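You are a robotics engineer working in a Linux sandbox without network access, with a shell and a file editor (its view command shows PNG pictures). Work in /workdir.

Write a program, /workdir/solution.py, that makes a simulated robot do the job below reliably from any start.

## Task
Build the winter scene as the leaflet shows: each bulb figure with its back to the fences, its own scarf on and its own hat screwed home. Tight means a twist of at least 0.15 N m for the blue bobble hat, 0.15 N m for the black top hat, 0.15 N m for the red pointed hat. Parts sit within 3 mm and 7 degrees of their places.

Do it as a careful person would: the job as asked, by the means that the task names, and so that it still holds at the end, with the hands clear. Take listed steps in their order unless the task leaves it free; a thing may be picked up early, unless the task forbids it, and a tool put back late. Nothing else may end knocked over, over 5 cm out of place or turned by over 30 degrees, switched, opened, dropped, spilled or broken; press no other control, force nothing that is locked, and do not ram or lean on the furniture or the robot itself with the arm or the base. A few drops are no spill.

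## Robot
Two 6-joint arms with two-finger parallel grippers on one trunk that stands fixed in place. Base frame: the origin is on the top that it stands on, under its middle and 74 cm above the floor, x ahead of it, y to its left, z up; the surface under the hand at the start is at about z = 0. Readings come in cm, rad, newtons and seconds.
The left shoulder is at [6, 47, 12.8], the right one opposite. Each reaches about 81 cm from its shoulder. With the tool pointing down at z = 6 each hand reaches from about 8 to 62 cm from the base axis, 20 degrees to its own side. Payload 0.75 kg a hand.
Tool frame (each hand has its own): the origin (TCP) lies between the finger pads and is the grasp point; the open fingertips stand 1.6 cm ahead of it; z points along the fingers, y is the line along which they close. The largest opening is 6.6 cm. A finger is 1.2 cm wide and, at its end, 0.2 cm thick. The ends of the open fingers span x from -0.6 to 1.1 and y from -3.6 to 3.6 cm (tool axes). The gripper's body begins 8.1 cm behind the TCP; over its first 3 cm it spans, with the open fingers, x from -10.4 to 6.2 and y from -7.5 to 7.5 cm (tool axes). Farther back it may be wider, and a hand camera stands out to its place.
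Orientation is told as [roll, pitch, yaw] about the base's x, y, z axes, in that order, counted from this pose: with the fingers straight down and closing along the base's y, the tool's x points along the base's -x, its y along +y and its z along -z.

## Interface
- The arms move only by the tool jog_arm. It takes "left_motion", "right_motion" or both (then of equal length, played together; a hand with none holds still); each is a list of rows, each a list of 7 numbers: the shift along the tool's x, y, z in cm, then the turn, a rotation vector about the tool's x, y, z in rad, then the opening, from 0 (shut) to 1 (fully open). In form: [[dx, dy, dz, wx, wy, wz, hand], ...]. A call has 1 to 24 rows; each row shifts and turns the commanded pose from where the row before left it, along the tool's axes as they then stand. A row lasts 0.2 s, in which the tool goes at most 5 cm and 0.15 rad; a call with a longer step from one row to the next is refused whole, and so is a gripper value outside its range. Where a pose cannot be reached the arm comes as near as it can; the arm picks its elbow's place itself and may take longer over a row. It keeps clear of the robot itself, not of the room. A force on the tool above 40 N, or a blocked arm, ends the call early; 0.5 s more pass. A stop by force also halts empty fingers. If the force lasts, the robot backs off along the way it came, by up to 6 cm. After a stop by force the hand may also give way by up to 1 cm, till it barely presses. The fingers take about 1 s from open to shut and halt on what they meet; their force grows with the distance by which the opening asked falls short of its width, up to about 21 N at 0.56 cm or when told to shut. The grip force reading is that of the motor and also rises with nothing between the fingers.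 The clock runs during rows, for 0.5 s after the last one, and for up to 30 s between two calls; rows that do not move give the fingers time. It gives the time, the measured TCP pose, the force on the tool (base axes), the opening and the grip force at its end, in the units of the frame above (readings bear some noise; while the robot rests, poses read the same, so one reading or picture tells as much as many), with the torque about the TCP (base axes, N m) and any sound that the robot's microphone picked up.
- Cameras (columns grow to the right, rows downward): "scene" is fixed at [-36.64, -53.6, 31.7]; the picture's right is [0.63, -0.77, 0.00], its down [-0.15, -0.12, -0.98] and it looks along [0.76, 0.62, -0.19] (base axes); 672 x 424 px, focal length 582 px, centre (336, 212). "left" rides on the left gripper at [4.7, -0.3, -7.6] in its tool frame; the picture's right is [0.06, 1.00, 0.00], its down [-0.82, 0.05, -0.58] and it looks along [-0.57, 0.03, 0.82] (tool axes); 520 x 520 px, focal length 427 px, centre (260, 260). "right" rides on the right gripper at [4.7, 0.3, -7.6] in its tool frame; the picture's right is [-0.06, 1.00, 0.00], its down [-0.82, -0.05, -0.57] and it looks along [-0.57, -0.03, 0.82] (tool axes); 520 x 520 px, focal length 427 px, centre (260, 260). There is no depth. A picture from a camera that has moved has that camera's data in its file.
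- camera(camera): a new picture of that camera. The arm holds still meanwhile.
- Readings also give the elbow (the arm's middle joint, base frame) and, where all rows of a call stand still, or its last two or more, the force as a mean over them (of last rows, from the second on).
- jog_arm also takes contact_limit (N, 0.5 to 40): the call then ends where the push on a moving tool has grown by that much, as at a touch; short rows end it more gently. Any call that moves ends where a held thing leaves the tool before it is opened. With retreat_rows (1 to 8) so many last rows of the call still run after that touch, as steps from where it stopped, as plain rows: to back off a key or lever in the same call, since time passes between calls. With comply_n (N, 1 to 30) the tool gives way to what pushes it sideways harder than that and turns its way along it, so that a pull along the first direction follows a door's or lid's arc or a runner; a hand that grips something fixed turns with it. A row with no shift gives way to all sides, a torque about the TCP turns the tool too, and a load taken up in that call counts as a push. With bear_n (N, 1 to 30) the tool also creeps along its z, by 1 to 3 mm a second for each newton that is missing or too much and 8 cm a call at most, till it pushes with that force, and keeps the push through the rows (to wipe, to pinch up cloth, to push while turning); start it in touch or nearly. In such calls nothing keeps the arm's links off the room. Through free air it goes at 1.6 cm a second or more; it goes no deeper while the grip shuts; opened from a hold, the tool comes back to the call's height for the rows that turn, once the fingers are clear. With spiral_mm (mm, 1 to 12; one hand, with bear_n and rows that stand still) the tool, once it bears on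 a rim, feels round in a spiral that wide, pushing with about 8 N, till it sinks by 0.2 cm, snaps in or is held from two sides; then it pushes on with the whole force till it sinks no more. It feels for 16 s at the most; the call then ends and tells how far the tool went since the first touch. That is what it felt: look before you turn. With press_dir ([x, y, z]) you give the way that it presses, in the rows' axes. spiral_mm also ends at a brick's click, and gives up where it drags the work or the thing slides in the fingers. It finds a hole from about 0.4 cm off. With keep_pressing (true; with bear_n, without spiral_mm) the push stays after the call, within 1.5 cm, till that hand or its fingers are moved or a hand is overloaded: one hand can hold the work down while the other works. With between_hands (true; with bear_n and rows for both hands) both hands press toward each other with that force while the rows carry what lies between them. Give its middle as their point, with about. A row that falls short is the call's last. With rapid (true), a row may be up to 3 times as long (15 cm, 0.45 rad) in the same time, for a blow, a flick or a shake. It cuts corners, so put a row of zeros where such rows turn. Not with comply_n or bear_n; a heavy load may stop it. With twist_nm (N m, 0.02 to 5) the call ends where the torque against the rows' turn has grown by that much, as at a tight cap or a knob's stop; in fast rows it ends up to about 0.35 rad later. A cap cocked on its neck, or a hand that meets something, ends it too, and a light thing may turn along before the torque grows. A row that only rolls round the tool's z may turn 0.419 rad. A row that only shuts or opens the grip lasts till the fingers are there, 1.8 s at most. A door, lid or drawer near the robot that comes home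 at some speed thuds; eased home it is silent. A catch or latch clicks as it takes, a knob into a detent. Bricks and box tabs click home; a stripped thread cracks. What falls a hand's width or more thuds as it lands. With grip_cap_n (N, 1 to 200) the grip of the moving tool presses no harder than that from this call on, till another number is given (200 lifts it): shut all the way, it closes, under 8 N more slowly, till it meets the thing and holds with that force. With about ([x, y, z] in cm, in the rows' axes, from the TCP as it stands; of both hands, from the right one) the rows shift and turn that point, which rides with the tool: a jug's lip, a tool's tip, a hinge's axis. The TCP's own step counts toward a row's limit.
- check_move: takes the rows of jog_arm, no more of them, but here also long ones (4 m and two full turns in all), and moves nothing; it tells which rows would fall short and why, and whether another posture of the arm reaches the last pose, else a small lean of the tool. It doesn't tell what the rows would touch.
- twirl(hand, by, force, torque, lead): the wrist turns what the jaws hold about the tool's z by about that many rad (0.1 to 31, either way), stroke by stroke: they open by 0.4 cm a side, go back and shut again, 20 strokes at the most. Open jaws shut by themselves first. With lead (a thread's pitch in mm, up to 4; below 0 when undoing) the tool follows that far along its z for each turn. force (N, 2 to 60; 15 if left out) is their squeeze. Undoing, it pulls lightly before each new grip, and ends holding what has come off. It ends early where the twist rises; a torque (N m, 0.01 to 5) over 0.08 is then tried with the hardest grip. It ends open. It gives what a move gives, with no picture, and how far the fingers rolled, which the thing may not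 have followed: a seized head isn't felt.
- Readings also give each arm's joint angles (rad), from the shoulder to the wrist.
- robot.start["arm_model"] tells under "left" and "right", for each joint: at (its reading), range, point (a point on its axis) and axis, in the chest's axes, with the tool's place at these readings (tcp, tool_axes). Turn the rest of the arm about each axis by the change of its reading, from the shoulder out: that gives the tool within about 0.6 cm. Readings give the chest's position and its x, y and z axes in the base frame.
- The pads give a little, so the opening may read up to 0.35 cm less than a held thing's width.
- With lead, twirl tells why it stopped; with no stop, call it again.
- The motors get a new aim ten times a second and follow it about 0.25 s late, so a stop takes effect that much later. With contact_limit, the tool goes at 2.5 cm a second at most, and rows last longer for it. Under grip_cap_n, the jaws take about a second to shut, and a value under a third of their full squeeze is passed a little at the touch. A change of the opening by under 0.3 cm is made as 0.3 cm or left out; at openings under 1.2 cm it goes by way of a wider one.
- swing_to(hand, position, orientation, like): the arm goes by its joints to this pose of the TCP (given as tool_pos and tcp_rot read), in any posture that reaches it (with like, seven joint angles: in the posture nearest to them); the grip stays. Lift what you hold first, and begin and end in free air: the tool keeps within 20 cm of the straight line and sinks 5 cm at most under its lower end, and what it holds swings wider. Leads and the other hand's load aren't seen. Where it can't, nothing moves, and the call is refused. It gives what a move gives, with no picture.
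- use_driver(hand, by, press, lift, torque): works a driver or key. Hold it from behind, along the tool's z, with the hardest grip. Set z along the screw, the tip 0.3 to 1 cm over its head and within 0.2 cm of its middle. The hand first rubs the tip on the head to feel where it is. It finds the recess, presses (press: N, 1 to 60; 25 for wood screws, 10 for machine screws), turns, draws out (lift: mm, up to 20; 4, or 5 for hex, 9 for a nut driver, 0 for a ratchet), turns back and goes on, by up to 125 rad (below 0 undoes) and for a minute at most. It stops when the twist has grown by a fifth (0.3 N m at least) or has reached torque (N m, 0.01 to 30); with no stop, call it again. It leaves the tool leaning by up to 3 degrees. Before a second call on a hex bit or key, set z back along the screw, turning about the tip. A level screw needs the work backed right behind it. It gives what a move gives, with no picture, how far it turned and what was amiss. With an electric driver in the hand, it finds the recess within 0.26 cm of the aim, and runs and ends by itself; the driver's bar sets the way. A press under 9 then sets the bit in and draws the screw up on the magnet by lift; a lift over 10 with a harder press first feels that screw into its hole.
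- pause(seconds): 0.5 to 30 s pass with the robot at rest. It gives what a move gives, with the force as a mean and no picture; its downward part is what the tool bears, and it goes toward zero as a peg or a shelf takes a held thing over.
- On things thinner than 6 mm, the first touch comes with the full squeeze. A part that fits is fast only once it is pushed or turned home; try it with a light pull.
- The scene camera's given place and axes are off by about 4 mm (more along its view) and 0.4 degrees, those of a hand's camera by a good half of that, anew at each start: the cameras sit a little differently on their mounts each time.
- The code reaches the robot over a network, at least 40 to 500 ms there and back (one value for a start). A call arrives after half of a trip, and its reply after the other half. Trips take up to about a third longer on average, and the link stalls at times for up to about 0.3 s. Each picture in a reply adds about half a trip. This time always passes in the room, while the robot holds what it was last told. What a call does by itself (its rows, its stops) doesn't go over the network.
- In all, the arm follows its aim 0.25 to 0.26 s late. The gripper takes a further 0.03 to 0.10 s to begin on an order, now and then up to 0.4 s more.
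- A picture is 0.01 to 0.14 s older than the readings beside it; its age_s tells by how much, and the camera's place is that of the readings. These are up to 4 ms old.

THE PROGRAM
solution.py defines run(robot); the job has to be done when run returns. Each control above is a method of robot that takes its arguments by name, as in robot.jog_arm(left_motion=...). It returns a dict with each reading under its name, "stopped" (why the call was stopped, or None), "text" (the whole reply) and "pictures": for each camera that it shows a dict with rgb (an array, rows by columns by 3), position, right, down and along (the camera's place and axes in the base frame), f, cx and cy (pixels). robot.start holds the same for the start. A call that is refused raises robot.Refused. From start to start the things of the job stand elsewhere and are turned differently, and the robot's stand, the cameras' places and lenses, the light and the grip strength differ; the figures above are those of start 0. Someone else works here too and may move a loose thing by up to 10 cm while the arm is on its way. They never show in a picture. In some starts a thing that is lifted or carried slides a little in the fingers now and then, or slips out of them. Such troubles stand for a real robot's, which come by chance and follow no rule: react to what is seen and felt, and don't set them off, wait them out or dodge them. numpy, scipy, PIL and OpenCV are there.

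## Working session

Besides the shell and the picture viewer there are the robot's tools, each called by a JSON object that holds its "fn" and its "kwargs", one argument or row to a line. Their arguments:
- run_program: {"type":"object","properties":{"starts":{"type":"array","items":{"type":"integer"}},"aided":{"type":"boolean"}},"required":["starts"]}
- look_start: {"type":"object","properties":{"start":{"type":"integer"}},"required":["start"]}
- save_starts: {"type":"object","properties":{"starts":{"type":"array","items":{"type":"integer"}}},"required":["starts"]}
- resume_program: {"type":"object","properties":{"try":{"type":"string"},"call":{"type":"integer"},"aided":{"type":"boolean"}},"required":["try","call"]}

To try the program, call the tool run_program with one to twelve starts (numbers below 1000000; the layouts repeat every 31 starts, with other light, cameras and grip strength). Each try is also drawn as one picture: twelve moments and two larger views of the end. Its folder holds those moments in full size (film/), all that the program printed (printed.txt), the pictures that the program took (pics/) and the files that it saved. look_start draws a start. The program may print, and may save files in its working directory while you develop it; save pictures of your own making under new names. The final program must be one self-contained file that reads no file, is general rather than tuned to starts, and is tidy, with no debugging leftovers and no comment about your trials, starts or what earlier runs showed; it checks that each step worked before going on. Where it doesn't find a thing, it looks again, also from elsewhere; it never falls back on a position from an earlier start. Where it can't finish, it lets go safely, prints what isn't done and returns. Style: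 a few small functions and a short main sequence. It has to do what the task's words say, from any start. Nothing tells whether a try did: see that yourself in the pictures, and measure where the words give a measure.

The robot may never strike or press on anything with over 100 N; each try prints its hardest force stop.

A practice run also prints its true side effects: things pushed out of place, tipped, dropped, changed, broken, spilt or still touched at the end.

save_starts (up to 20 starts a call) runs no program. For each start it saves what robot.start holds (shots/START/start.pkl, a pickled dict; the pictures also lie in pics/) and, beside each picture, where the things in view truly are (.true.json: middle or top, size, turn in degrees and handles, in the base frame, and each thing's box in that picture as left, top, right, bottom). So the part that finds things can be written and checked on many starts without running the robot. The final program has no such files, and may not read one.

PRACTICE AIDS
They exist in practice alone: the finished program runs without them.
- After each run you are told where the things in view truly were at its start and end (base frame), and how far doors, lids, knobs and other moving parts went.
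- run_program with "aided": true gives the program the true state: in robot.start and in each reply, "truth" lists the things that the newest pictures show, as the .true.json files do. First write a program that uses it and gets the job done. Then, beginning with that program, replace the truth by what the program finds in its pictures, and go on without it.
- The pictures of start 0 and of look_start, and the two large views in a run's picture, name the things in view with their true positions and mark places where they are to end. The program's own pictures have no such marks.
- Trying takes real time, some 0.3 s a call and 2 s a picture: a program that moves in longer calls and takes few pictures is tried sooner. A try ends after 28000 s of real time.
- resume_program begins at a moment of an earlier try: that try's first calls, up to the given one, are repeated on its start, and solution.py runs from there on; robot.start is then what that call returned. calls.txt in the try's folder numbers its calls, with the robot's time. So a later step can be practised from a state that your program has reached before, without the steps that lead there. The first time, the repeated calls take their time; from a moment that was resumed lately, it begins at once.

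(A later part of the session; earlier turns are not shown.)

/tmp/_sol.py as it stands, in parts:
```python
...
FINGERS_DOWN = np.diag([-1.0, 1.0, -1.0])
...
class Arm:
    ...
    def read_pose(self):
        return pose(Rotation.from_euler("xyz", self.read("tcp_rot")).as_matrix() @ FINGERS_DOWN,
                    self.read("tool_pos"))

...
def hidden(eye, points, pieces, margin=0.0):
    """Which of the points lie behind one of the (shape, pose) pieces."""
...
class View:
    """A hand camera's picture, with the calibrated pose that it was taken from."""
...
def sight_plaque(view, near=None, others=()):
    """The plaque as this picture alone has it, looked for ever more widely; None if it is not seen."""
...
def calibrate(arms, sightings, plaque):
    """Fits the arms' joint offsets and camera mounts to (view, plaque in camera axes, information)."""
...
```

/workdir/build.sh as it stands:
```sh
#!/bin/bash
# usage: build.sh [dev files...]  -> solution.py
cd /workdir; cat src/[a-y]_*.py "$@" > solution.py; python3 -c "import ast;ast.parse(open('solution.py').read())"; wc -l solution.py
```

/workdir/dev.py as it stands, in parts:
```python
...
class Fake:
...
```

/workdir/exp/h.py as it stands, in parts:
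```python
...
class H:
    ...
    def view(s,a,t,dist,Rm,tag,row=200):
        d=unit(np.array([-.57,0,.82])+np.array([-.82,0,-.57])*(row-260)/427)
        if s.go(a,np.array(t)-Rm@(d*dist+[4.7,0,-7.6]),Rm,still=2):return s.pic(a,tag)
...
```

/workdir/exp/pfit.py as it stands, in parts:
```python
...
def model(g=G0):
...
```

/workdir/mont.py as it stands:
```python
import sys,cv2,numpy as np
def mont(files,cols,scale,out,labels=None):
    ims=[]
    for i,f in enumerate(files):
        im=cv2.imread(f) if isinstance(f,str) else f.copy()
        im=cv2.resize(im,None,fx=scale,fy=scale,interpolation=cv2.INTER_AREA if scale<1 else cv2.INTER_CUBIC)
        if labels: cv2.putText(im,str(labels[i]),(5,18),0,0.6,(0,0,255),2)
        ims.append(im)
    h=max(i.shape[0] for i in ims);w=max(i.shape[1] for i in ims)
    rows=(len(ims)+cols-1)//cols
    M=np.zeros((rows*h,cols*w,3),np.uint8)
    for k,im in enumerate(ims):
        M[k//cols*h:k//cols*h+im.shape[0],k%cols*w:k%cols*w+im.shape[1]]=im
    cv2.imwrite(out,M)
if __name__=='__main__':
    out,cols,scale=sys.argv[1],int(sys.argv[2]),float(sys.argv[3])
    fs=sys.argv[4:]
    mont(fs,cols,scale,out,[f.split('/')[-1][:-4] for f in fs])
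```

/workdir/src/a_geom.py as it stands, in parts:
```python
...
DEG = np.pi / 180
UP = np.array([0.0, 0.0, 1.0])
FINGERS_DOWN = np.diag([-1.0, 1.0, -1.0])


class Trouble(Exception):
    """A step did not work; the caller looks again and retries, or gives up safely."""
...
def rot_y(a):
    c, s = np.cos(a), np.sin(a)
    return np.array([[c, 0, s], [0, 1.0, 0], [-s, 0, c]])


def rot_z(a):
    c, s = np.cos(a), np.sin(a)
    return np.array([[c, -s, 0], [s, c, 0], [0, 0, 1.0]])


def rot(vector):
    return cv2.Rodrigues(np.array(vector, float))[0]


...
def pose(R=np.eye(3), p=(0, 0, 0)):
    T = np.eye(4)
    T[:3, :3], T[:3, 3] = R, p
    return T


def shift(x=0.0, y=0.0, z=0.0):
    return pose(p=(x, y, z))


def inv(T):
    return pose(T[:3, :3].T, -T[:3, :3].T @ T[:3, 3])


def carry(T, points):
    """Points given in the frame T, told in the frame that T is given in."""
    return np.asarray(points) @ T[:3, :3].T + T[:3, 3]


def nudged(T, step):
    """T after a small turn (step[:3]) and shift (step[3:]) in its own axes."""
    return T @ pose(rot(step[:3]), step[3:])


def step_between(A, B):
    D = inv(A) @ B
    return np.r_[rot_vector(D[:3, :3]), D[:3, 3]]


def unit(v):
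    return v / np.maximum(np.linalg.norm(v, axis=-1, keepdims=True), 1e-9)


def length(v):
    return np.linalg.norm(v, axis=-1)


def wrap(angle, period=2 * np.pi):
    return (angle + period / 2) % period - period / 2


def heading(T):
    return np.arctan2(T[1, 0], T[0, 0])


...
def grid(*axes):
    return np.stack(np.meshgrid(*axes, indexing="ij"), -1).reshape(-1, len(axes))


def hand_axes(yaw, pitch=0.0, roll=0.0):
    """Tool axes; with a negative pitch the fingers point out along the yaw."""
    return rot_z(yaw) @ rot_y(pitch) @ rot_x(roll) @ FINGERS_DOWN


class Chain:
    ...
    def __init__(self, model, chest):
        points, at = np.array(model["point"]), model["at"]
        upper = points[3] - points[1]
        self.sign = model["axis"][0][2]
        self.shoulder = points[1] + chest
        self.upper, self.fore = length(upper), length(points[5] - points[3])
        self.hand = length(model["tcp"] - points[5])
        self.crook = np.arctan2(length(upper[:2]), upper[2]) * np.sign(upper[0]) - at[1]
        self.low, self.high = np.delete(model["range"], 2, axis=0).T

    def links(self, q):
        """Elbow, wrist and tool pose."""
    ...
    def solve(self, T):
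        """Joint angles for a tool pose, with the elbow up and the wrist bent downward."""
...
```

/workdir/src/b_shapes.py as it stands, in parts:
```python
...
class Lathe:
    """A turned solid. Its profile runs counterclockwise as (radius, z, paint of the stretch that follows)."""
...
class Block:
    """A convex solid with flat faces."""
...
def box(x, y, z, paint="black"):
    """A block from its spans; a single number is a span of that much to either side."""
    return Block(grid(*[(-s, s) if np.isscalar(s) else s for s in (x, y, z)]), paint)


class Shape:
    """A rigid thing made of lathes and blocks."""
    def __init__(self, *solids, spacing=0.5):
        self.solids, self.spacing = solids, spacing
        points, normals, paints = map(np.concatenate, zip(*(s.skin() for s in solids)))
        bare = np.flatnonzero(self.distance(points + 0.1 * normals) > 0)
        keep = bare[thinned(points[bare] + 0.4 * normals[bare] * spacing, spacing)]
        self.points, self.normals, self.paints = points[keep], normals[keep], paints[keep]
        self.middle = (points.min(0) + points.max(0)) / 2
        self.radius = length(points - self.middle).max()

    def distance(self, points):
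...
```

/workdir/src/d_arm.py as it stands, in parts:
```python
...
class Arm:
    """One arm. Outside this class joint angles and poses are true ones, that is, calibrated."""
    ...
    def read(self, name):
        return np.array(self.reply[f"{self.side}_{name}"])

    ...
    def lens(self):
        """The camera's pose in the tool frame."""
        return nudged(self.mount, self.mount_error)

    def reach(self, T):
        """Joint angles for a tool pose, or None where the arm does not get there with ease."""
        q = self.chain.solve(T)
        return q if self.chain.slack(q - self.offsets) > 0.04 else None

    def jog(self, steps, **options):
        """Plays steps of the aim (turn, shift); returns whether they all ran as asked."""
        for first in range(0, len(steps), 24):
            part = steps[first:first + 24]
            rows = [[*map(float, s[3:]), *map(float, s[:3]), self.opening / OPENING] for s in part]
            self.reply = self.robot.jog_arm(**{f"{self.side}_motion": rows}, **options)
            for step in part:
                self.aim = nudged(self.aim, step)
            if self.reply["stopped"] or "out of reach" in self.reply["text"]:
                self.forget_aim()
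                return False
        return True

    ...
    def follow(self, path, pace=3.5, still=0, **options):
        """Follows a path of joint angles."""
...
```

View /workdir/runs/013_start13/film.png

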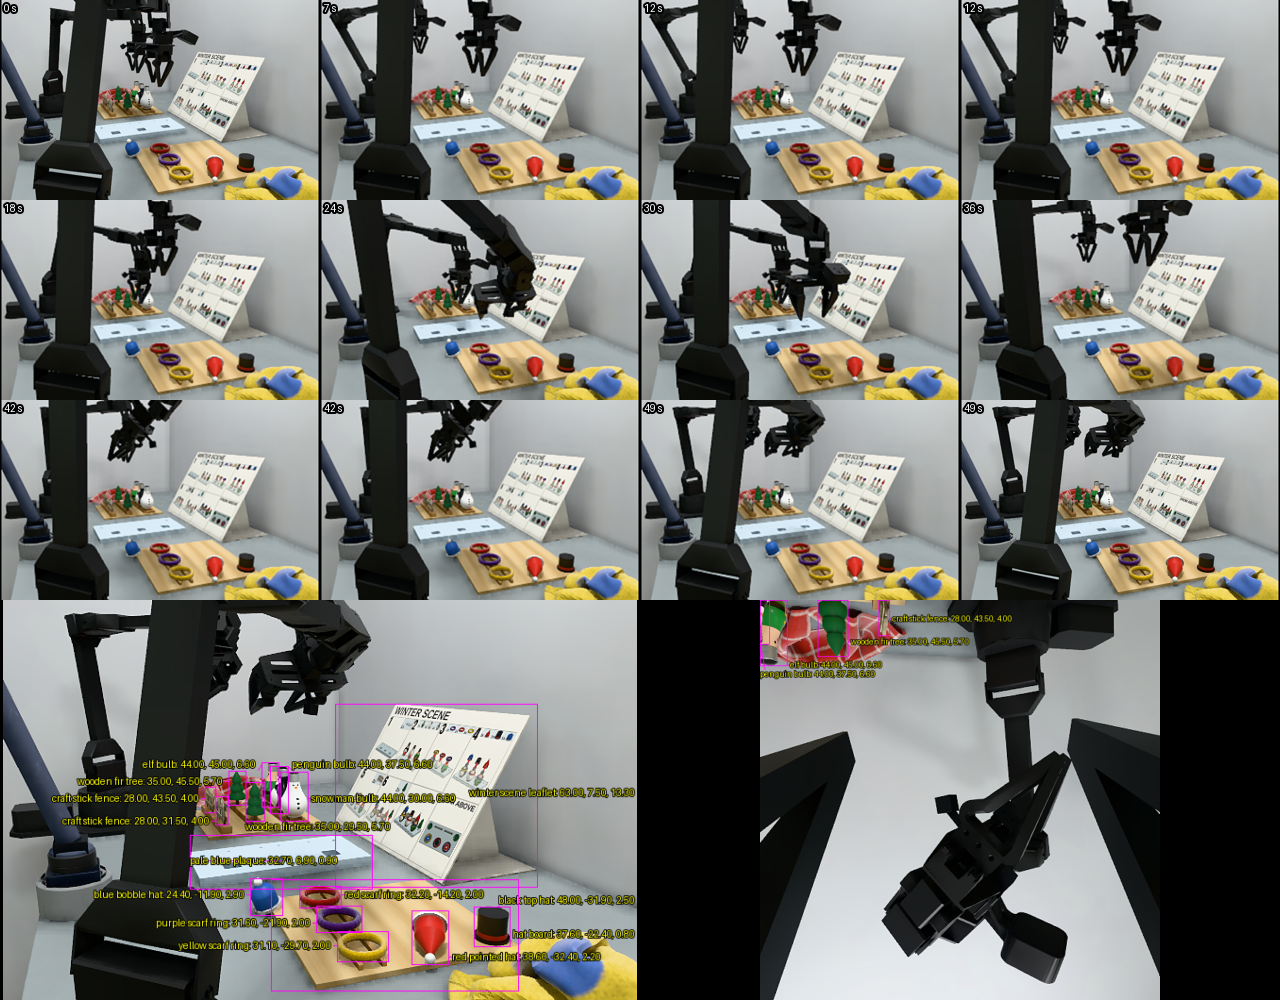

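```bash
cd /workdir && cat > src/c_models.py <<'E'


def finger(side):
    tip = grid((-0.12, 0.82), (0, 0.12), (1.6,))
    root = grid((-3.3, 2.4), (0.3, 2.6), (-4.3, -7.6))
    return Block(np.r_[tip, root] * [1, side, 1])


FINGERS = [Shape(finger(side), spacing=0.6) for side in (-1, 1)]
HAND = Shape(box(2.8, 7.5, (-10.3, -7.6)), box((2.8, 6.3), 1.4, (-10, -7.2)), box((-10.6, -2.8), 2.6, (-14, -9.3)),
             box(2.8, 3.2, (-23, -10.3)), spacing=1.2)
LIMB = Shape(Lathe([(0, -3, "black"), (3.8, -2, "black"), (3.8, 32, "black"), (0, 33.5, "black")]), spacing=3)
TRUNK = Shape(Lathe([(0, 0, "metal"), (6, 0, "metal"), (6, 12, "blue"), (3, 14, "blue"), (3, 40, "blue"), (0, 40, "blue")]),
              spacing=3)


def hand_pieces(tool, width):
    """The hand's shapes with their poses."""
    return [(HAND, tool)] + [(shape, tool @ shift(y=side * width / 2)) for shape, side in zip(FINGERS, (-1, 1))]


def arc(radius, z, first, last, paint, count=6):
    """A stretch of a ball's profile, between two latitudes in degrees."""
    return [(radius * np.cos(a), z + radius * np.sin(a), paint) for a in np.linspace(first, last, count) * DEG]


def bulb(body, face):
    glass = arc(3.0, 4.4, -62, 30, body, 12) + [(2.2, 6.5, body), (1.85, 7.15, face), (1.5, 8.0, face), (1.28, 9.0, face)]
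    cap = [(1.25, 9.45, "metal"), (1.27, 11.1, "black"), (0.9, 11.4, "black"), (0, 11.5, "black")]
    return Shape(Lathe([(0, 1.4, "white"), (1.4, 1.4, "white")] + glass + cap), box(1.34, 1.34, (0, 1.4), "brown"))


def tree():
    profile = [(0, 0, "brown"), (0.3, 0, "brown"), (0.37, 0.1, "brown"), (0.37, 2.8, "leaf")]
    for r, z in ((2, 2.8), (2, 3.8), (1.1, 5), (1.55, 5), (1.55, 6), (0.8, 7.15), (1.1, 7.15), (1.1, 8.15), (0, 9.8)):
        profile.append((r, z, "leaf"))
    return Shape(Lathe(profile), spacing=0.4)


def fence():
    post = [(r, z, "stick") for r, z in ((0, 0), (0.15, 0), (0.235, 0.1), (0.235, 5.6), (0.15, 5.7), (0, 5.7))]
    picket = np.r_[grid((-0.5, 0.5), (-0.22, 0.22), (1.65, 5.7)), grid((0,), (-0.22, 0.22), (6.4,))]
    rails = [box(3.9, y, z, "stick") for y in ((-0.4, -0.22), (0.22, 0.4)) for z in ((2.2, 3.1), (4.3, 5.2))]
    return Shape(*rails, *(Lathe(post, x) for x in (-3, 3)), *(Block(picket + [x, 0, 0], "stick") for x in (-1.6, 0, 1.6)),
                 spacing=0.4)


def scarf(paint):
    section = (2.2, 0), (2.7, 0), (2.84, 0.25), (2.84, 0.75), (2.7, 1), (2.2, 1), (2.08, 0.75), (2.08, 0.25), (2.2, 0)
    return Shape(Lathe([(r, z, paint) for r, z in section]), spacing=0.4)


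def hat(brim, body, crown):
    inside = [(0, 2.1, body), (1.37, 2.1, body), (1.37, 0.3, brim), (1.5, 0, brim)]
    return Shape(Lathe(inside + [(2.1, 0, brim), (2.1, 0.4, brim)] + crown), spacing=0.4)


def board(*rails):
    return Shape(box(12, 13, (0, 0.8), "wood"), *(box(11, y, (0.8, z), "wood") for y, z in rails), spacing=1.5)


PENGUIN, SNOWMAN, ELF = bulb("black", "black"), bulb("white", "white"), bulb("green", "skin")
TREE, FENCE = tree(), fence()
BOBBLE_HAT = hat("white", "blue", [(1.7, 0.4, "blue"), (1.7, 2.35, "blue"), (1.5, 2.9, "blue"), (0.9, 3.35, "blue")]
                 + arc(0.6, 4.0, -60, 90, "white"))
TOP_HAT = hat("black", "black", [(1.72, 0.4, "red"), (1.72, 1.1, "black"), (1.7, 3.4, "black"), (0, 3.4, "black")])
POINTED_HAT = hat("white", "red", [(1.7, 0.4, "red"), (1.7, 2.35, "red")] + arc(0.6, 5.6, -60, 90, "white"))
FIGURE_BOARD = board(((4.5, 9.5), 2.3), ((-3.2, -0.8), 2.3), ((-10.2, -7.8), 2.3))
HAT_BOARD = board(((-7.8, -7.0), 1.5), ((-5.0, -4.2), 1.5))
LEAFLET = Shape(Block(grid((-21, 21), (-9.6, 9.6), (0,)).tolist() + [(x, 2, 26.5) for x in (-21, 21)], "white"), spacing=2.5)
E
python3 - <<'E'
s=open('/workdir/src/a_geom.py').read()
s=s.replace('''        self.low, self.high = np.delete(model["range"], 2, axis=0).T
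''','''        self.low, self.high = np.delete(model["range"], 2, axis=0).T
        self.low[0], self.high[0] = -WAIST_LIMIT, WAIST_LIMIT
''').replace('''FINGERS_DOWN = np.diag([-1.0, 1.0, -1.0])
''','''FINGERS_DOWN = np.diag([-1.0, 1.0, -1.0])
WAIST_LIMIT = 1.335  # farther round, the arm meets the trunk
''').replace('''def hand_axes(''','''def axes_along(direction):
    """Axes whose z has this direction."""
    z = unit(direction)
    return rot_z(np.arctan2(z[1], z[0])) @ rot_y(np.arccos(np.clip(z[2], -1, 1)))


def hand_axes(''')
open('/workdir/src/a_geom.py','w').write(s)
s=open('/workdir/src/b_shapes.py').read()
s=s.replace('''        self.radius = length(points - self.middle).max()
''','''        self.radius, self.half = length(points - self.middle).max(), np.ptp(points, axis=0) / 2
''')
open('/workdir/src/b_shapes.py','w').write(s)
s=open('/workdir/src/d_arm.py').read()
s=s.replace('''    def jog(self''','''    def pieces(self, q=None, width=None):
        """The shapes and poses of the hand, the limbs and what the hand holds."""
        elbow, wrist, tool = self.chain.links(self.q if q is None else q)
        limbs = [(LIMB, pose(axes_along(b - a), a)) for a, b in ((self.chain.shoulder, elbow), (elbow, wrist))]
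        load = [(self.load.shape, tool @ self.grip)] if self.load else []
        return hand_pieces(tool, self.width if width is None else width) + limbs + load

    def jog(self''')
open('/workdir/src/d_arm.py','w').write(s)
E
cat > src/f_move.py <<'E'


# ---------------------------------------------------------------- moving among things

def gap_between(moving, fixed, enough=5.0, floor=0.0):
    """The least distance from the moving pieces to the fixed ones and the floor, up to what is enough."""
    for shape, T in moving:
        middle = carry(T, shape.middle)
        near = [(s, S) for s, S in fixed if length(carry(S, s.middle) - middle) < s.radius + shape.radius + enough]
        points = carry(T, shape.points)
        enough = min(enough, points[:, 2].min() - (0 if shape is LIMB else floor))
        for other, S in near:
            local = (points - S[:3, 3]) @ S[:3, :3]
            local = local[(np.abs(local - other.middle) < other.half + max(enough, 0)).all(1)]
            enough = min(enough, other.distance(local).min(initial=enough))
    return enough


def straight(chain, A, B, step=1.0):
    """Joint angles along the straight way between two tool poses."""
    way = step_between(A, B)
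    count = 1 + int(max(length(way[3:]) / step, length(way[:3]) / 0.1))
    return [chain.solve(nudged(A, way * (k + 1) / count)) for k in range(count)]


def joint_distance(a, b):
    """About the longest way that a point of the hand travels between two postures."""
    return length((a - b) * [50, 50, 40, 22, 22, 11])


def route(arm, goal, obstacles, margin=2.5, height=11.0):
    """Postures that lead to the goal by free air: clear of the obstacles and well above the table."""
    ends = [arm.q, goal]
    rooms = [gap_between(arm.pieces(q), obstacles, margin, height - margin) for q in ends]

    def free(q):
        need = min(margin, *(room - 0.1 + 0.15 * joint_distance(q, end) for room, end in zip(rooms, ends)))
        return gap_between(arm.pieces(q), obstacles, margin, height - margin) >= need

    def open_way(a, b):
        shares = np.linspace(0, 1, 2 + int(joint_distance(a, b) / 2.5))[1:]
        return all(free(a + (b - a) * s) for s in np.random.default_rng(0).permutation(shares))

    def stops_near(q):
        """The posture itself, then ever more raised and drawn back ones that can be reached from it."""
        yield q
        T, inward = arm.chain.tool(q), unit(arm.chain.shoulder - arm.chain.tool(q)[:3, 3]) * [1, 1, 0]
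        for up, back, tip in ((6, 0, 0), (6, 4, 0), (12, 5, 0), (12, 0, 0.4), (12, 12, 0), (20, 10, 0.4), (2, 12, 0), (25, 20, 0.5)):
            stop = arm.reach(pose(rot(tip * np.cross(UP, inward)) @ T[:3, :3], T[:3, 3] + up * UP + back * inward))
            if stop is not None and open_way(q, stop):
                yield stop

    firsts, lasts = [], []
    for first, last in itertools.zip_longest(stops_near(ends[0]), stops_near(goal)):
        known = len(firsts), len(lasts)
        firsts += [] if first is None else [first]
        lasts += [] if last is None else [last]
        for (i, a), (j, b) in itertools.product(enumerate(firsts), enumerate(lasts)):
            if (i >= known[0] or j >= known[1]) and open_way(a, b):
                return [a] * (i > 0) + [b] * (j > 0) + [goal]
    return None


def travel(scene, arm, goal):
    """Takes the arm to a posture by free air; returns whether there was a way."""
    stops = route(arm, goal, scene.obstacles(arm))
    if stops is None:
        return False
    if not arm.follow([q for stop in stops for q in (stop, stop)], still=1):
        raise Trouble(f"the {arm.side} arm was stopped on its way")
    return True


def park(scene, arm):
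    """Draws the arm back to its own side."""
    home = pose(hand_axes(0, -20 * DEG), (32, 0.95 * arm.chain.shoulder[1], 30))
    if not travel(scene, arm, arm.chain.solve(home)):
        raise Trouble(f"the {arm.side} arm finds no way back")


def viewpoints(arm, target, distance):
    """Postures, with the camera's place, that have the target just clear of the fingertips."""
    sight = carry(arm.lens, distance * unit(np.array([0, -0.22, 1.0])))
    for yaw, pitch, roll in grid(np.arange(0, 360, 20), np.arange(-75, 76, 15), (-20, 0, 20)) * DEG:
        R = hand_axes(yaw, pitch, roll)
        T = pose(R, target - R @ sight)
        q = arm.reach(T)
        if q is not None:
            yield q, carry(T, arm.lens[:3, 3])


def look(scene, arm, points, distances=(30,), slope=60 * DEG, earlier=(), without=()):
    """Takes a picture of the points from a clear place, looking down at about the slope and unlike the earlier views."""
    points = np.atleast_2d(points)
    target, obstacles, options = points.mean(0), scene.obstacles(arm), []
    screens = scene.obstacles(arm, without)
    for rank, distance in enumerate(distances):
        for q, eye in viewpoints(arm, target, distance):
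            way = unit(eye - target)
            likeness = sum(np.exp(-(length(way - unit(view.eye - target)) / 0.7) ** 2) for view in earlier)
            cost = 2 * (np.arcsin(way[2]) - slope) ** 2 + 1.5 * likeness + 0.15 * rank + joint_distance(q, arm.q) / 300
            options.append((cost, q, eye))
    options.sort(key=lambda option: option[0])
    good = []
    for cost, q, eye in options:
        if len(good) > 3 and cost > sorted(c for c, _ in good)[3]:
            break
        covered = hidden(eye, points, screens).mean()
        if covered < 0.8 and gap_between(arm.pieces(q), obstacles, 2.5, 5) >= 2.5:
            good.append((cost + 3 * covered, q))
    for _, q in sorted(good, key=lambda option: option[0]):
        if travel(scene, arm, q):
            return scene.picture(arm)
    return None
E
cat > exp/t4.py <<'E'
class Scene:
    def __init__(s,robot):
        s.robot=robot;s.arms=[Arm(robot,'left'),Arm(robot,'right')];s.log=[];s.tag=''
        s.fixed=[(TRUNK,np.eye(4)),(Shape(box((0,70),70,(0,13)),box((52,80),70,(0,30)),spacing=5),np.eye(4))]
    def obstacles(s,arm,without=()):
        return s.fixed[:1 if without else 2]+[p for a in s.arms if a is not arm for p in a.pieces()]
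    def picture(s,a):
        r=s.robot.camera(camera=a.side);o=[b for b in s.arms if b is not a][0]
        strip=lambda r:{k:v for k,v in r.items() if k not in('truth','text','pictures')}
        pic=dict(r['pictures'][a.side]);v=View(a,pic);pic['rgb']=cv2.imencode('.png',pic['rgb'])[1]
        s.log.append(dict(tag=s.tag,side=a.side,pic=pic,truth=r.get('truth'),read=strip(a.reply),other=strip(o.reply)))
        return v
def run(robot):
    import pickle,sys,time
    sys.stdout=open('out.txt','w',buffering=1);np.set_printoptions(precision=2,suppress=True,linewidth=170)
    sc=Scene(robot);L,R=sc.arms;pickle.dump(dict(robot.start),open('start.pkl','wb'));t0=time.process_time()
    park(sc,R);plaque=None;S=[]
    for a,g in((L,1),(R,-1)):
        sc.tag='cal';seen=[]
        for k in range(8):
            v=look(sc,a,[32,5,0] if plaque is None else plaque[:3,3],(32,38) if plaque is not None else (38,),(65,50,75)[k%3]*DEG,seen,[1])
            if v is None:print('no view');continue
            seen.append(v);f=sight_plaque(v,plaque)
            print(k,v.eye,a.q,f and(f.count,round(f.support,2)),round(time.process_time()-t0,1))
            if f:
                S.append((v,inv(v.pose)@f.pose,f.information))
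                plaque,each=calibrate(sc.arms,S,f.pose if plaque is None else plaque)
        sc.tag='survey'
        for x,y in((26,26),(48,26),(48,46),(26,46)) if g>0 else ((26,-12),(46,-12),(46,-32),(26,-32)):
            seen=[]
            for slope in(70,50):
                v=look(sc,a,[x,y,2],(34,40),slope*DEG,seen,[1])
                if v:seen.append(v);print(x,y,v.eye,round(time.process_time()-t0,1))
        sc.tag='leaflet';look(sc,a,[58,5,8],(46,),35*DEG,[],[1])
        park(sc,a)
    c={a.side:(a.offsets,a.mount_error) for a in sc.arms};c['plaque']=plaque
    t=[t for l in sc.log for t in l['truth'] if 'plaque' in t['name']][-1]
    print('cal',len(S),plaque[:2,3]-t['centre'][:2],wrap(heading(plaque)/DEG-t['yaw'],360),each)
    pickle.dump(c,open('cal.pkl','wb'));pickle.dump(sc.log,open('log.pkl','wb'))
E
./build.sh exp/t4.py; time python3 -c "import dev"
```

```text
852 solution.py
real	0m0.743s
user	0m0.853s
sys	0m0.098s
```

{"fn": "run_program", "kwargs": {
  "starts": [0,6],
  "aided": true
}}

```text
start 0: the program crashed; ended at 0 s after 0 calls; force stops 0; side effects: none; picture: runs/014_start0/film.png
truly, at the start (base frame, cm): pale blue plaque middle [26.8, 6.3, 0.9], turned -8.0 degrees; penguin bulb middle [44.4, 37.1, 6.6], turned -89.0 degrees; yellow scarf ring middle [31.0, -30.3, 2.0], turned 90.0 degrees; snowman bulb middle [44.5, 29.6, 6.6], turned 1.0 degrees; red scarf ring middle [31.0, -14.7, 2.0], turned 90.0 degrees; elf bulb middle [44.3, 44.6, 6.6], turned -89.0 degrees; purple scarf ring middle [31.0, -22.5, 2.0], turned 90.0 degrees; wooden fir tree middle [35.2, 49.6, 4.9], turned 1.0 degrees; craft stick fence middle [28.4, 42.9, 4.0], turned -89.0 degrees; wooden fir tree middle [35.5, 29.0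, 5.7], turned 91.0 degrees; craft stick fence middle [28.5, 30.9, 4.0], turned -89.0 degrees; blue bobble hat middle [48.2, -17.1, 3.1], turned -9.0 degrees; black top hat middle [23.2, -10.2, 2.2], turned 83.0 degrees; red pointed hat middle [42.3, -12.0, 2.2], turned 80.0 degrees; figure board middle [37.4, 37.1, 1.2], turned -89.0 degrees; hat board middle [37.0, -22.5, 0.8], turned -90.0 degrees
truly, at the end (base frame, cm): pale blue plaque middle [26.8, 6.3, 0.9], turned -8.0 degrees; penguin bulb middle [44.4, 37.1, 6.6], turned -89.0 degrees; yellow scarf ring middle [31.0, -30.3, 2.0], turned 90.0 degrees; snowman bulb middle [44.5, 29.6, 6.6], turned 1.0 degrees; red scarf ring middle [31.0, -14.7, 2.0], turned 90.0 degrees; elf bulb middle [44.3, 44.6, 6.6], turned -89.0 degrees; purple scarf ring middle [31.0, -22.5, 2.0], turned 90.0 degrees; wooden fir tree middle [35.2, 49.6, 4.9], turned 1.0 degrees; craft stick fence middle [28.4, 42.9, 4.0], turned -89.0 degrees; wooden fir tree middle [35.5, 29.0, 5.7], turned 91.0 degrees; craft stick fence middle [28.5, 30.9, 4.0], turned -89.0 degrees; blue bobble hat middle [48.2, -17.1, 3.1], turned -9.0 degrees; black top hat middle [23.2, -10.2, 2.2], turned 83.0 degrees; red pointed hat middle [42.3, -12.0, 2.2], turned 80.0 degrees; figure board middle [37.4, 37.1, 1.2], turned -89.0 degrees; hat board middle [37.0, -22.5, 0.8], turned -90.0 degrees
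Traceback (most recent call last):
  File "solution.py", line 830, in run
    park(sc,R);plaque=None;S=[]
    ~~~~^^^^^^
  File "solution.py", line 777, in park
    raise Trouble(f"the {arm.side} arm finds no way back")
<run_path>.Trouble: the right arm finds no way back

start 6: the program crashed; ended at 0 s after 0 calls; force stops 0; side effects: none; picture: runs/014_start6/film.png
truly, at the start (base frame, cm): pale blue plaque middle [33.9, -2.6, 0.9], turned 18.0 degrees; penguin bulb middle [44.5, 28.4, 6.6], turned -95.0 degrees; yellow scarf ring middle [31.0, -40.3, 2.0], turned 90.0 degrees; snowman bulb middle [43.9, 20.9, 6.6], turned -5.0 degrees; red scarf ring middle [31.0, -24.7, 2.0], turned 90.0 degrees; elf bulb middle [45.2, 35.9, 6.6], turned -95.0 degrees; purple scarf ring middle [31.0, -32.5, 2.0], turned 90.0 degrees; wooden fir tree middle [37.6, 27.2, 5.7], turned 71.0 degrees; craft stick fence middle [29.1, 35.8, 4.0], turned -95.0 degrees; wooden fir tree middle [34.9, 21.2, 5.7], turned 85.0 degrees; blue bobble hat middle [38.3, -27.6, 3.1], turned 36.0 degrees; black top hat middle [50.8, -39.5, 2.3], turned -14.0 degrees; red pointed hat middle [50.0, -29.3, 2.0], turned 150.0 degrees; hat board middle [37.0, -32.5, 0.8], turned -90.0 degrees; winter scene leaflet middle [63.0, -2.5, 13.3], turned -90.0 degrees; figure board middle [37.6, 29.0, 1.2], turned -95.0 degrees
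truly, at the end (base frame, cm): pale blue plaque middle [33.9, -2.6, 0.9], turned 18.0 degrees; penguin bulb middle [44.5, 28.4, 6.6], turned -95.0 degrees; yellow scarf ring middle [31.0, -40.3, 2.0], turned 90.0 degrees; snowman bulb middle [43.9, 20.9, 6.6], turned -5.0 degrees; red scarf ring middle [31.0, -24.7, 2.0], turned 90.0 degrees; elf bulb middle [45.2, 35.9, 6.6], turned -95.0 degrees; purple scarf ring middle [31.0, -32.5, 2.0], turned 90.0 degrees; wooden fir tree middle [37.6, 27.2, 5.7], turned 71.0 degrees; craft stick fence middle [29.1, 35.8, 4.0], turned -95.0 degrees; wooden fir tree middle [34.9, 21.2, 5.7], turned 85.0 degrees; blue bobble hat middle [38.3, -27.6, 3.1], turned 36.0 degrees; black top hat middle [50.8, -39.5, 2.3], turned -14.0 degrees; red pointed hat middle [50.0, -29.3, 2.0], turned 150.0 degrees; hat board middle [37.0, -32.5, 0.8], turned -90.0 degrees; winter scene leaflet middle [63.0, -2.5, 13.3], turned -90.0 degrees; figure board middle [37.6, 29.0, 1.2], turned -95.0 degrees
Traceback (most recent call last):
  File "solution.py", line 830, in run
    park(sc,R);plaque=None;S=[]
    ~~~~^^^^^^
  File "solution.py", line 777, in park
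    raise Trouble(f"the {arm.side} arm finds no way back")
<run_path>.Trouble: the right arm finds no way back
```

```bash
cd /workdir && cat runs/014_start0/out.txt; tail -1 runs/014_start6/out.txt; cat > exp/o4.py <<'E'
from dev import *
d=sys.argv[1]
log=[l for l in pickle.load(open(d+'/log.pkl','rb')) if l['tag']!='cal' or len(sys.argv)>2]
dec=lambda r:r if r.ndim==3 else cv2.imdecode(r,1)
mont([dec(l['pic']['rgb'])[::-1,::-1,::-1] for l in log],9,.4,'v/a.png',[f"{i} {l['tag']}" for i,l in enumerate(log)])
E
python3 exp/o4.py runs/014_start0 all
```

```text
Traceback (most recent call last):
  File "/workdir/exp/o4.py", line 3, in <module>
    log=[l for l in pickle.load(open(d+'/log.pkl','rb')) if l['tag']!='cal' or len(sys.argv)>2]
                                ~~~~^^^^^^^^^^^^^^^^^^^
FileNotFoundError: [Errno 2] No such file or directory: 'runs/014_start0/log.pkl'
```

```bash
cd /workdir && cat >> dev.py <<'E'
class Kin:
    """kinematic stand-in"""
    def __init__(s,start):
        s.start=start;s.T={};s.r={k:v for k,v in start.items() if k not in('pictures','arm_model')};s.r['stopped']=None;s.r['text']='';s.calls=0;s.rows=0
        f=Fake(start);s.A={k:Arm(f,k) for k in('left','right')}
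        for k,a in s.A.items():s.T[k]=a.read_pose()
    def jog_arm(s,left_motion=None,right_motion=None,**k):
        s.calls+=1
        for side,rows in(('left',left_motion),('right',right_motion)):
            if rows is None:continue
            for r in rows:
                assert length(r[:3])<=5 and(length(r[3:6])<=.15 or (length(r[3:5])<1e-9 and abs(r[5])<=.419)),r
                s.T[side]=nudged(s.T[side],np.r_[r[3:6],r[:3]]);s.r[side+'_grip_width']=r[6]*6.6;s.rows+=1
            s.r[side+'_tool_pos']=s.T[side][:3,3].copy();s.r[side+'_tcp_rot']=Rotation.from_matrix(s.T[side][:3,:3]@FINGERS_DOWN).as_euler('xyz')
        return dict(s.r)
    def camera(s,camera):
        C=s.T[camera]@s.A[camera].mount;p=dict(s.start['pictures'][camera]);p.update(position=C[:3,3],right=C[:3,0],down=C[:3,1],along=C[:3,2])
        return dict(pictures={camera:p},truth=[])
E
sed -i 's/box((0,70),70,(0,13))/box((15,70),70,(0,13))/' exp/t4.py
cat > exp/o6.py <<'E'
from dev import *
exec(open('exp/t4.py').read())
r=Kin(pickle.load(open('shots/0/start.pkl','rb')));sc=Scene(r);L,R=sc.arms;t0=time.time()
park(sc,R)
for a,g in((L,1),(R,-1)):
    seen=[]
    for k in range(8):
        v=look(sc,a,[32,5,0],(32,38),(65,50,75)[k%3]*DEG,seen,[1]);seen.append(v);print(v.eye,a.q,r.rows,round(time.time()-t0,1))
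    for x,y in((26,26),(48,26),(48,46),(26,46)) if g>0 else ((26,-12),(46,-12),(46,-32),(26,-32)):
        seen=[]
        for slope in(70,50):
            v=look(sc,a,[x,y,2],(34,40),slope*DEG,seen,[1]);seen.append(v);print(x,y,v.eye,a.q,r.rows,round(time.time()-t0,1))
    park(sc,a)
E
python3 exp/o6.py
```

```text
[28.52 20.   27.37] [0.74 0.13 1.54 0.35 1.48 0.  ] 25 0.2
[47.6  10.98 27.34] [ 0.67  0.49  0.99  0.33  1.55 -2.81] 47 0.3
[22.87 -3.67 29.31] [ 1.17  0.65  0.62 -0.    1.87  1.87] 79 0.5
[16.42 17.27 25.33] [ 1.21 -0.1   1.83 -0.14  1.18  0.53] 92 0.6
[36.37 35.03 22.44] [ 0.31 -0.07  1.9   0.54  1.3  -1.58] 103 0.9
[29.27 -5.49 30.01] [ 1.29  0.73  0.55 -0.45  1.83 -2.64] 124 1.1
[47.25 11.14 27.71] [ 0.67  0.47  1.01  0.33  1.54 -2.81] 133 1.3
[16.01 30.9  22.91] [ 0.99 -0.63  2.35  0.03  0.89 -0.07] 153 1.6
26 26 [22.54 38.26 34.17] [ 0.92 -0.76  2.14 -0.27  1.4  -1.57] 167 1.7
26 26 [35.    4.94 27.15] [ 1.06  0.58  0.83 -0.28  2.09 -2.93] 181 1.8
48 26 [41.22 15.19 33.28] [ 0.96  0.61  0.8  -0.78  1.99 -1.35] 197 2.0
48 26 [40.31 48.02 26.19] [-0.01 -0.17  1.9   0.34  1.14 -1.8 ] 217 2.2
48 46 [40.49 56.28 34.36] [-0.17 -0.28  1.81  0.03  1.16 -2.32] 224 2.3
48 46 [41.78 23.95 27.28] [ 0.62  0.08  1.57 -0.44  1.43  2.38] 253 2.5
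26 46 [24.86 33.8  33.68] [ 0.48 -0.16  1.72 -0.05  2.02  0.77] 268 2.6
26 46 [32.62 68.06 27.24] [-0.58  0.05  1.62  0.1   1.89 -2.01] 284 2.8
[29.54 -8.93 28.53] [0.79 0.06 1.82 0.86 0.82 1.52] 314 2.9
[17.11  0.69 27.88] [ 1.25  0.29  1.29 -0.01  1.21  1.6 ] 325 3.1
[44.6  -5.83 27.3 ] [ 0.83  0.54  0.92  0.24  1.43 -2.32] 352 3.2
[ 36.17 -25.15  23.11] [ 0.57  0.04  1.74  0.52  1.19 -1.32] 365 3.4
[ 15.89 -20.86  23.01] [ 1.21 -0.31  2.11 -0.11  0.82  0.22] 374 3.6
[21.37  4.65 30.12] [ 1.23  0.34  1.2  -0.03  1.18  2.33] 392 3.7
[44.6  -5.83 27.3 ] [ 0.83  0.54  0.92  0.24  1.43 -2.32] 424 4.0
[ 15.89 -20.86  23.01] [ 1.21 -0.31  2.11 -0.11  0.82  0.22] 442 4.2
26 -12 [ 22.38 -24.14  34.21] [ 1.26 -0.34  1.87 -0.37  1.37 -1.21] 456 4.3
26 -12 [ 46.99 -12.89  28.7 ] [ 0.71  0.73  0.47  0.21  2.13 -2.34] 466 4.5
46 -12 [ 33.84 -10.81  34.02] [ 1.12  0.57  0.77 -0.64  1.94 -0.92] 480 4.6
46 -12 [ 40.32 -38.65  22.67] [ 0.18 -0.02  1.82  0.53  1.18 -1.38] 498 4.8
46 -32 [ 42.47 -44.3   34.4 ] [ 0.16 -0.26  1.8   0.04  1.15 -2.34] 510 4.9
46 -32 [39.75 -9.95 27.25] [ 0.9   0.37  1.16 -0.44  1.66  2.57] 542 5.1
26 -32 [ 25.04 -19.79  33.73] [0.8  0.13 1.37 0.1  2.07 1.12] 556 5.2
26 -32 [ 39.1  -50.4   27.37] [-0.03  0.04  1.61  0.18  1.88 -1.8 ] 574 5.3
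```

```bash
cd /workdir && ./build.sh exp/t4.py
```

```text
852 solution.py
```

{"fn": "run_program", "kwargs": {
  "starts": [0,6],
  "aided": true
}}

```text
start 0: the program ran to its end; ended at 204 s after 79 calls; force stops 0; side effects: none; picture: runs/015_start0/film.png
truly, at the start (base frame, cm): pale blue plaque middle [26.8, 6.3, 0.9], turned -8.0 degrees; penguin bulb middle [44.4, 37.1, 6.6], turned -89.0 degrees; yellow scarf ring middle [31.0, -30.3, 2.0], turned 90.0 degrees; snowman bulb middle [44.5, 29.6, 6.6], turned 1.0 degrees; red scarf ring middle [31.0, -14.7, 2.0], turned 90.0 degrees; elf bulb middle [44.3, 44.6, 6.6], turned -89.0 degrees; purple scarf ring middle [31.0, -22.5, 2.0], turned 90.0 degrees; wooden fir tree middle [35.2, 49.6, 4.9], turned 1.0 degrees; craft stick fence middle [28.4, 42.9, 4.0], turned -89.0 degrees; wooden fir tree middle [35.5, 29.0, 5.7], turned 91.0 degrees; craft stick fence middle [28.5, 30.9, 4.0], turned -89.0 degrees; blue bobble hat middle [48.2, -17.1, 3.1], turned -9.0 degrees; black top hat middle [23.2, -10.2, 2.2], turned 83.0 degrees; red pointed hat middle [42.3, -12.0, 2.2], turned 80.0 degrees; figure board middle [37.4, 37.1, 1.2], turned -89.0 degrees; hat board middle [37.0, -22.5, 0.8], turned -90.0 degrees
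truly, at the end (base frame, cm): pale blue plaque middle [26.8, 6.3, 0.9], turned -8.0 degrees; penguin bulb middle [44.4, 37.1, 6.6], turned -89.0 degrees; yellow scarf ring middle [31.0, -30.3, 2.0], turned 90.0 degrees; snowman bulb middle [44.5, 29.6, 6.6], turned 1.0 degrees; red scarf ring middle [31.0, -14.7, 2.0], turned 90.0 degrees; elf bulb middle [44.3, 44.6, 6.6], turned -89.0 degrees; purple scarf ring middle [31.0, -22.5, 2.0], turned 90.0 degrees; wooden fir tree middle [35.2, 49.6, 4.9], turned 1.0 degrees; craft stick fence middle [28.4, 42.9, 4.0], turned -89.0 degrees; wooden fir tree middle [35.5, 29.0, 5.7], turned 91.0 degrees; craft stick fence middle [28.5, 30.9, 4.0], turned -89.0 degrees; blue bobble hat middle [48.2, -17.1, 3.1], turned -9.0 degrees; black top hat middle [23.2, -10.2, 2.2], turned 83.0 degrees; red pointed hat middle [42.3, -12.0, 2.2], turned 80.0 degrees; yellow t-shirt middle [43.2, -46.9, 3.1], its own corners (two of the hem, then the upper outer ends) [[44.3, -50.1, 0.9], [45.0, -47.5, 0.1], [51.8, -41.1, 0.1], [33.2, -49.6, 0.2]], the middle of its top edge [41.5, -42.5, 0.2], 21% lying open; figure board middle [37.4, 37.1, 1.2], turned -89.0 degrees

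start 6: the program crashed; ended at 81 s after 31 calls; force stops 0; side effects: none; picture: runs/015_start6/film.png
truly, at the start (base frame, cm): pale blue plaque middle [33.9, -2.6, 0.9], turned 18.0 degrees; penguin bulb middle [44.5, 28.4, 6.6], turned -95.0 degrees; yellow scarf ring middle [31.0, -40.3, 2.0], turned 90.0 degrees; snowman bulb middle [43.9, 20.9, 6.6], turned -5.0 degrees; red scarf ring middle [31.0, -24.7, 2.0], turned 90.0 degrees; elf bulb middle [45.2, 35.9, 6.6], turned -95.0 degrees; purple scarf ring middle [31.0, -32.5, 2.0], turned 90.0 degrees; wooden fir tree middle [37.6, 27.2, 5.7], turned 71.0 degrees; craft stick fence middle [29.1, 35.8, 4.0], turned -95.0 degrees; wooden fir tree middle [34.9, 21.2, 5.7], turned 85.0 degrees; blue bobble hat middle [38.3, -27.6, 3.1], turned 36.0 degrees; black top hat middle [50.8, -39.5, 2.3], turned -14.0 degrees; red pointed hat middle [50.0, -29.3, 2.0], turned 150.0 degrees; hat board middle [37.0, -32.5, 0.8], turned -90.0 degrees; winter scene leaflet middle [63.0, -2.5, 13.3], turned -90.0 degrees; figure board middle [37.6, 29.0, 1.2], turned -95.0 degrees
truly, at the end (base frame, cm): pale blue plaque middle [33.9, -2.6, 0.9], turned 18.0 degrees; penguin bulb middle [44.5, 28.4, 6.6], turned -95.0 degrees; yellow scarf ring middle [31.0, -40.3, 2.0], turned 90.0 degrees; snowman bulb middle [43.9, 20.9, 6.6], turned -5.0 degrees; red scarf ring middle [31.0, -24.7, 2.0], turned 90.0 degrees; elf bulb middle [45.2, 35.9, 6.6], turned -95.0 degrees; purple scarf ring middle [31.0, -32.5, 2.0], turned 90.0 degrees; wooden fir tree middle [37.6, 27.2, 5.7], turned 71.0 degrees; craft stick fence middle [29.1, 35.8, 4.0], turned -95.0 degrees; wooden fir tree middle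 [34.9, 21.2, 5.7], turned 85.0 degrees; craft stick fence middle [28.1, 23.8, 4.0], turned -95.0 degrees; blue bobble hat middle [38.3, -27.6, 3.1], turned 36.0 degrees; black top hat middle [50.8, -39.5, 2.3], turned -14.0 degrees; red pointed hat middle [50.0, -29.3, 2.0], turned 150.0 degrees; red tea towel middle [39.1, 53.6, 1.7], its own corners [[39.8, 44.3, 0.8], [22.1, 50.2, 0.9], [58.7, 54.6, 0.1], [38.8, 44.5, 0.1]], 37% lying open; yellow t-shirt middle [43.2, -56.9, 3.1], its own corners (two of the hem, then the upper outer ends) [[44.3, -60.1, 0.9], [45.0, -57.5, 0.1], [51.8, -51.1, 0.1], [33.2, -59.6, 0.2]], the middle of its top edge [41.5, -52.5, 0.2], 21% lying open
Traceback (most recent call last):
  File "solution.py", line 845, in run
    v=look(sc,a,[x,y,2],(34,40),slope*DEG,seen,[1])
  File "solution.py", line 811, in look
    if travel(scene, arm, q):
       ~~~~~~^^^^^^^^^^^^^^^
  File "solution.py", line 769, in travel
    raise Trouble(f"the {arm.side} arm was stopped on its way")
<run_path>.Trouble: the left arm was stopped on its way
```

```bash
cd /workdir; head -8 runs/015_start0/out.txt; tail -n2 runs/015_start*/out.txt; python3 exp/o4.py runs/015_start0 all; du -sh runs/015*
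```

```text
0 [28.08 23.08 33.09] [0.69 0.04 1.46 0.35 1.64 0.01] (140, np.float64(1.0)) 2.2
1 [21.8  -4.43 29.05] [ 1.21  0.59  0.74 -0.01  1.83  2.25] (148, np.float64(1.0)) 2.4
2 [45.7  13.77 24.96] [ 0.72  0.61  0.81  0.24  1.86 -2.03] (162, np.float64(1.0)) 2.6
3 [12.57 22.05 23.54] [ 1.16 -0.4   2.19  0.06  0.93  0.74] (159, np.float64(1.0)) 2.8
4 [41.76 33.42 22.7 ] [ 0.3   0.12  1.65  0.51  1.51 -1.86] (157, np.float64(1.0)) 3.2
5 [21.7  -4.55 28.95] [ 1.22  0.61  0.69 -0.01  1.85  2.26] (141, np.float64(1.0)) 3.4
6 [38.99  2.8  29.22] [ 0.98  0.67  0.58 -0.01  1.91 -2.52] (181, np.float64(1.0)) 3.7
7 [11.41 32.53 22.84] [ 1.24 -0.78  2.42 -0.13  0.99  0.24] (154, np.float64(1.0)) 4.1
==> runs/015_start0/out.txt <==
26 -32 [ 38.88 -50.69  26.83] 9.9
cal 16 [0.35 0.18] 1.2296126116986272 [1.2  1.2  1.48 2.7  3.06 1.32 1.64 3.09 0.96 1.21 1.38 2.09 1.44 1.91 1.94 1.45]

==> runs/015_start6/out.txt <==
48 26 [34.47  7.77 27.35] 5.0
48 46 [45.26 35.58 33.93] 5.1
33M	runs/015_start0
12M	runs/015_start6
```

```bash
cd /workdir && tail -3 runs/015_start6/calls.txt | cut -c1-600; cat runs/015_start6/out.txt | tail -14; python3 -c "
import pickle;d=pickle.load(open('runs/015_start6/start.pkl','rb'));print(d['arm_model']['left']['range'])"
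```

```text
29 71.8 s camera
30 77.6 s jog_arm
31 80.8 s jog_arm
0 [17.34  4.09 34.72] [ 1.21  0.4   0.87 -0.    1.89  1.21] (136, np.float64(1.0)) 2.2
1 [44.74 22.34 27.54] [ 0.57  0.2   1.4   0.36  1.29 -1.89] (172, np.float64(1.0)) 2.5
2 [38.83 -3.48 31.71] [ 1.04  0.74  0.44 -0.09  1.71 -2.83] (184, np.float64(1.0)) 2.7
3 [21.33 -7.45 27.43] [ 1.28  0.53  0.94 -0.25  1.43  2.33] (178, np.float64(1.0)) 3.0
4 [19.85 24.33 23.11] [ 1.02 -0.34  2.14  0.02  0.81 -0.04] (157, np.float64(1.0)) 3.3
5 [47.91  9.31 27.56] [ 0.74  0.52  0.95  0.26  1.45 -2.41] (180, np.float64(1.0)) 3.6
6 [40.03 28.35 22.9 ] [ 0.46  0.1   1.67  0.54  1.26 -1.43] (159, np.float64(1.0)) 3.9
7 [21.14 -7.43 27.89] [ 1.29  0.52  0.93 -0.25  1.44  2.34] (182, np.float64(1.0)) 4.2
26 26 [21.15 14.65 33.57] 4.4
26 26 [39.39 44.37 27.19] 4.6
48 26 [48.65 38.7  33.29] 4.8
48 26 [34.47  7.77 27.35] 5.0
48 46 [45.26 35.58 33.93] 5.1
[[-3.05433, 3.05433], [-1.81514, 1.22173], [0.0, 0.0], [0.03491, 3.10669], [-3.05433, 3.05433], [-1.8326, 2.19911], [-3.05433, 3.05433]]
```

View /workdir/v/a.png

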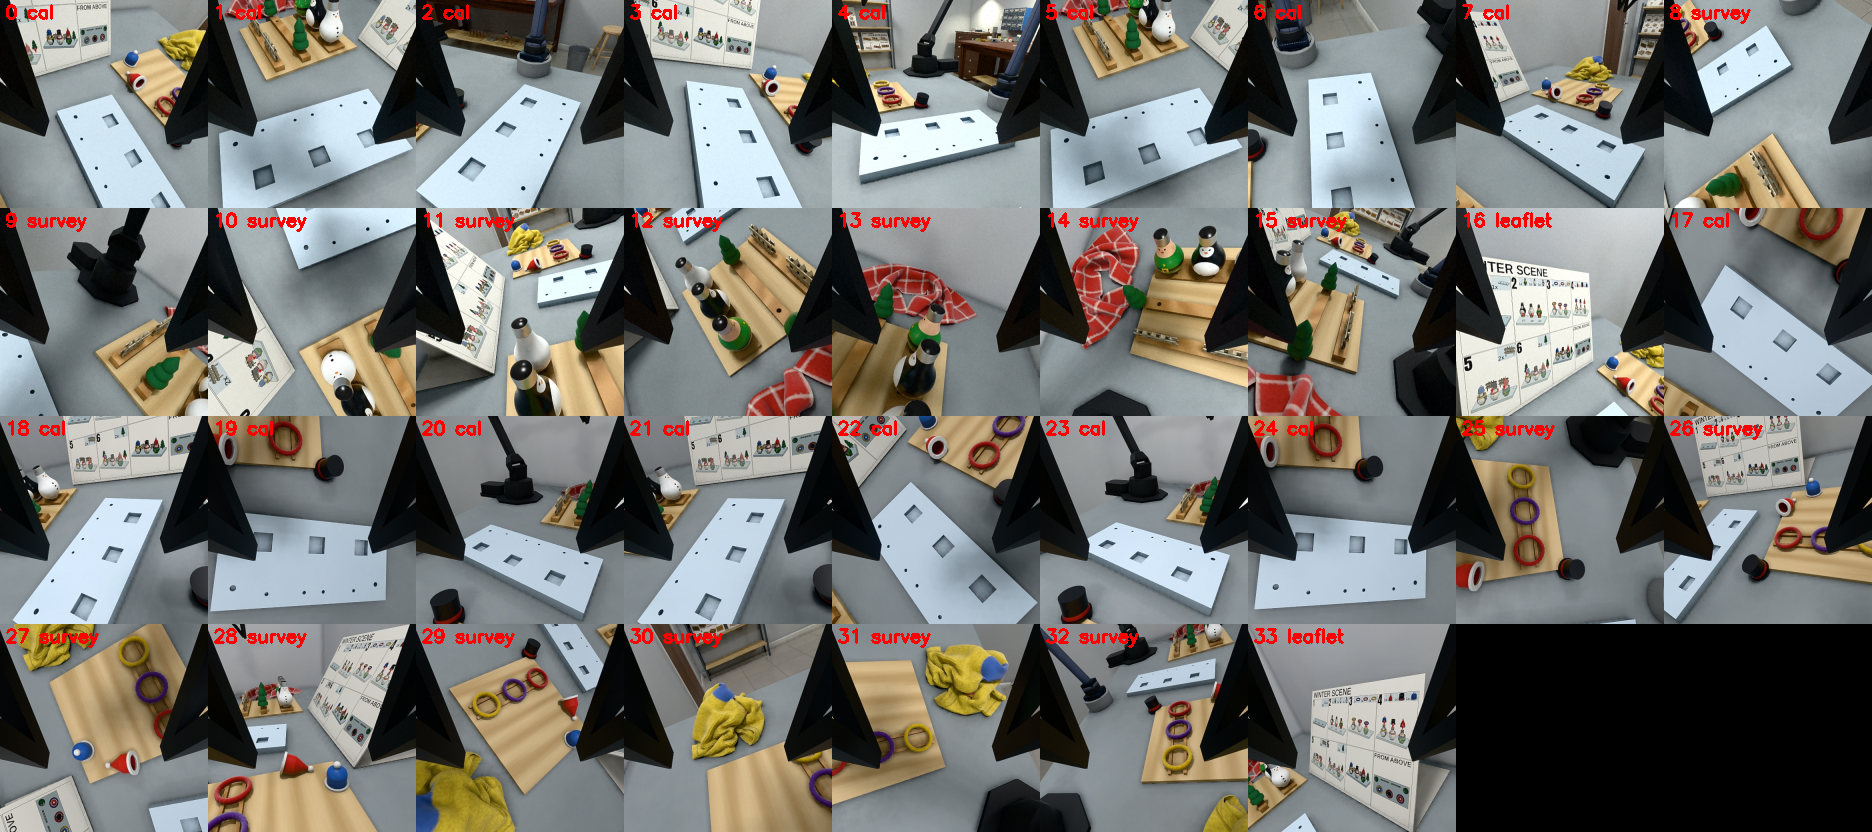

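```bash
cd /workdir && cat > exp/dbg.py <<'E'

_jog=Arm.jog
def _j(s,steps,**k):
    q0=s.q;ok=_jog(s,steps,**k)
    if not ok:print('JOG',s.side,len(steps),k,'from',q0,'at',s.q,'|',s.reply['stopped'] or s.reply['text'].split('\n')[-3:])
    return ok
Arm.jog=_j
E
./build.sh exp/dbg.py exp/t4.py
```

```text
859 solution.py
```

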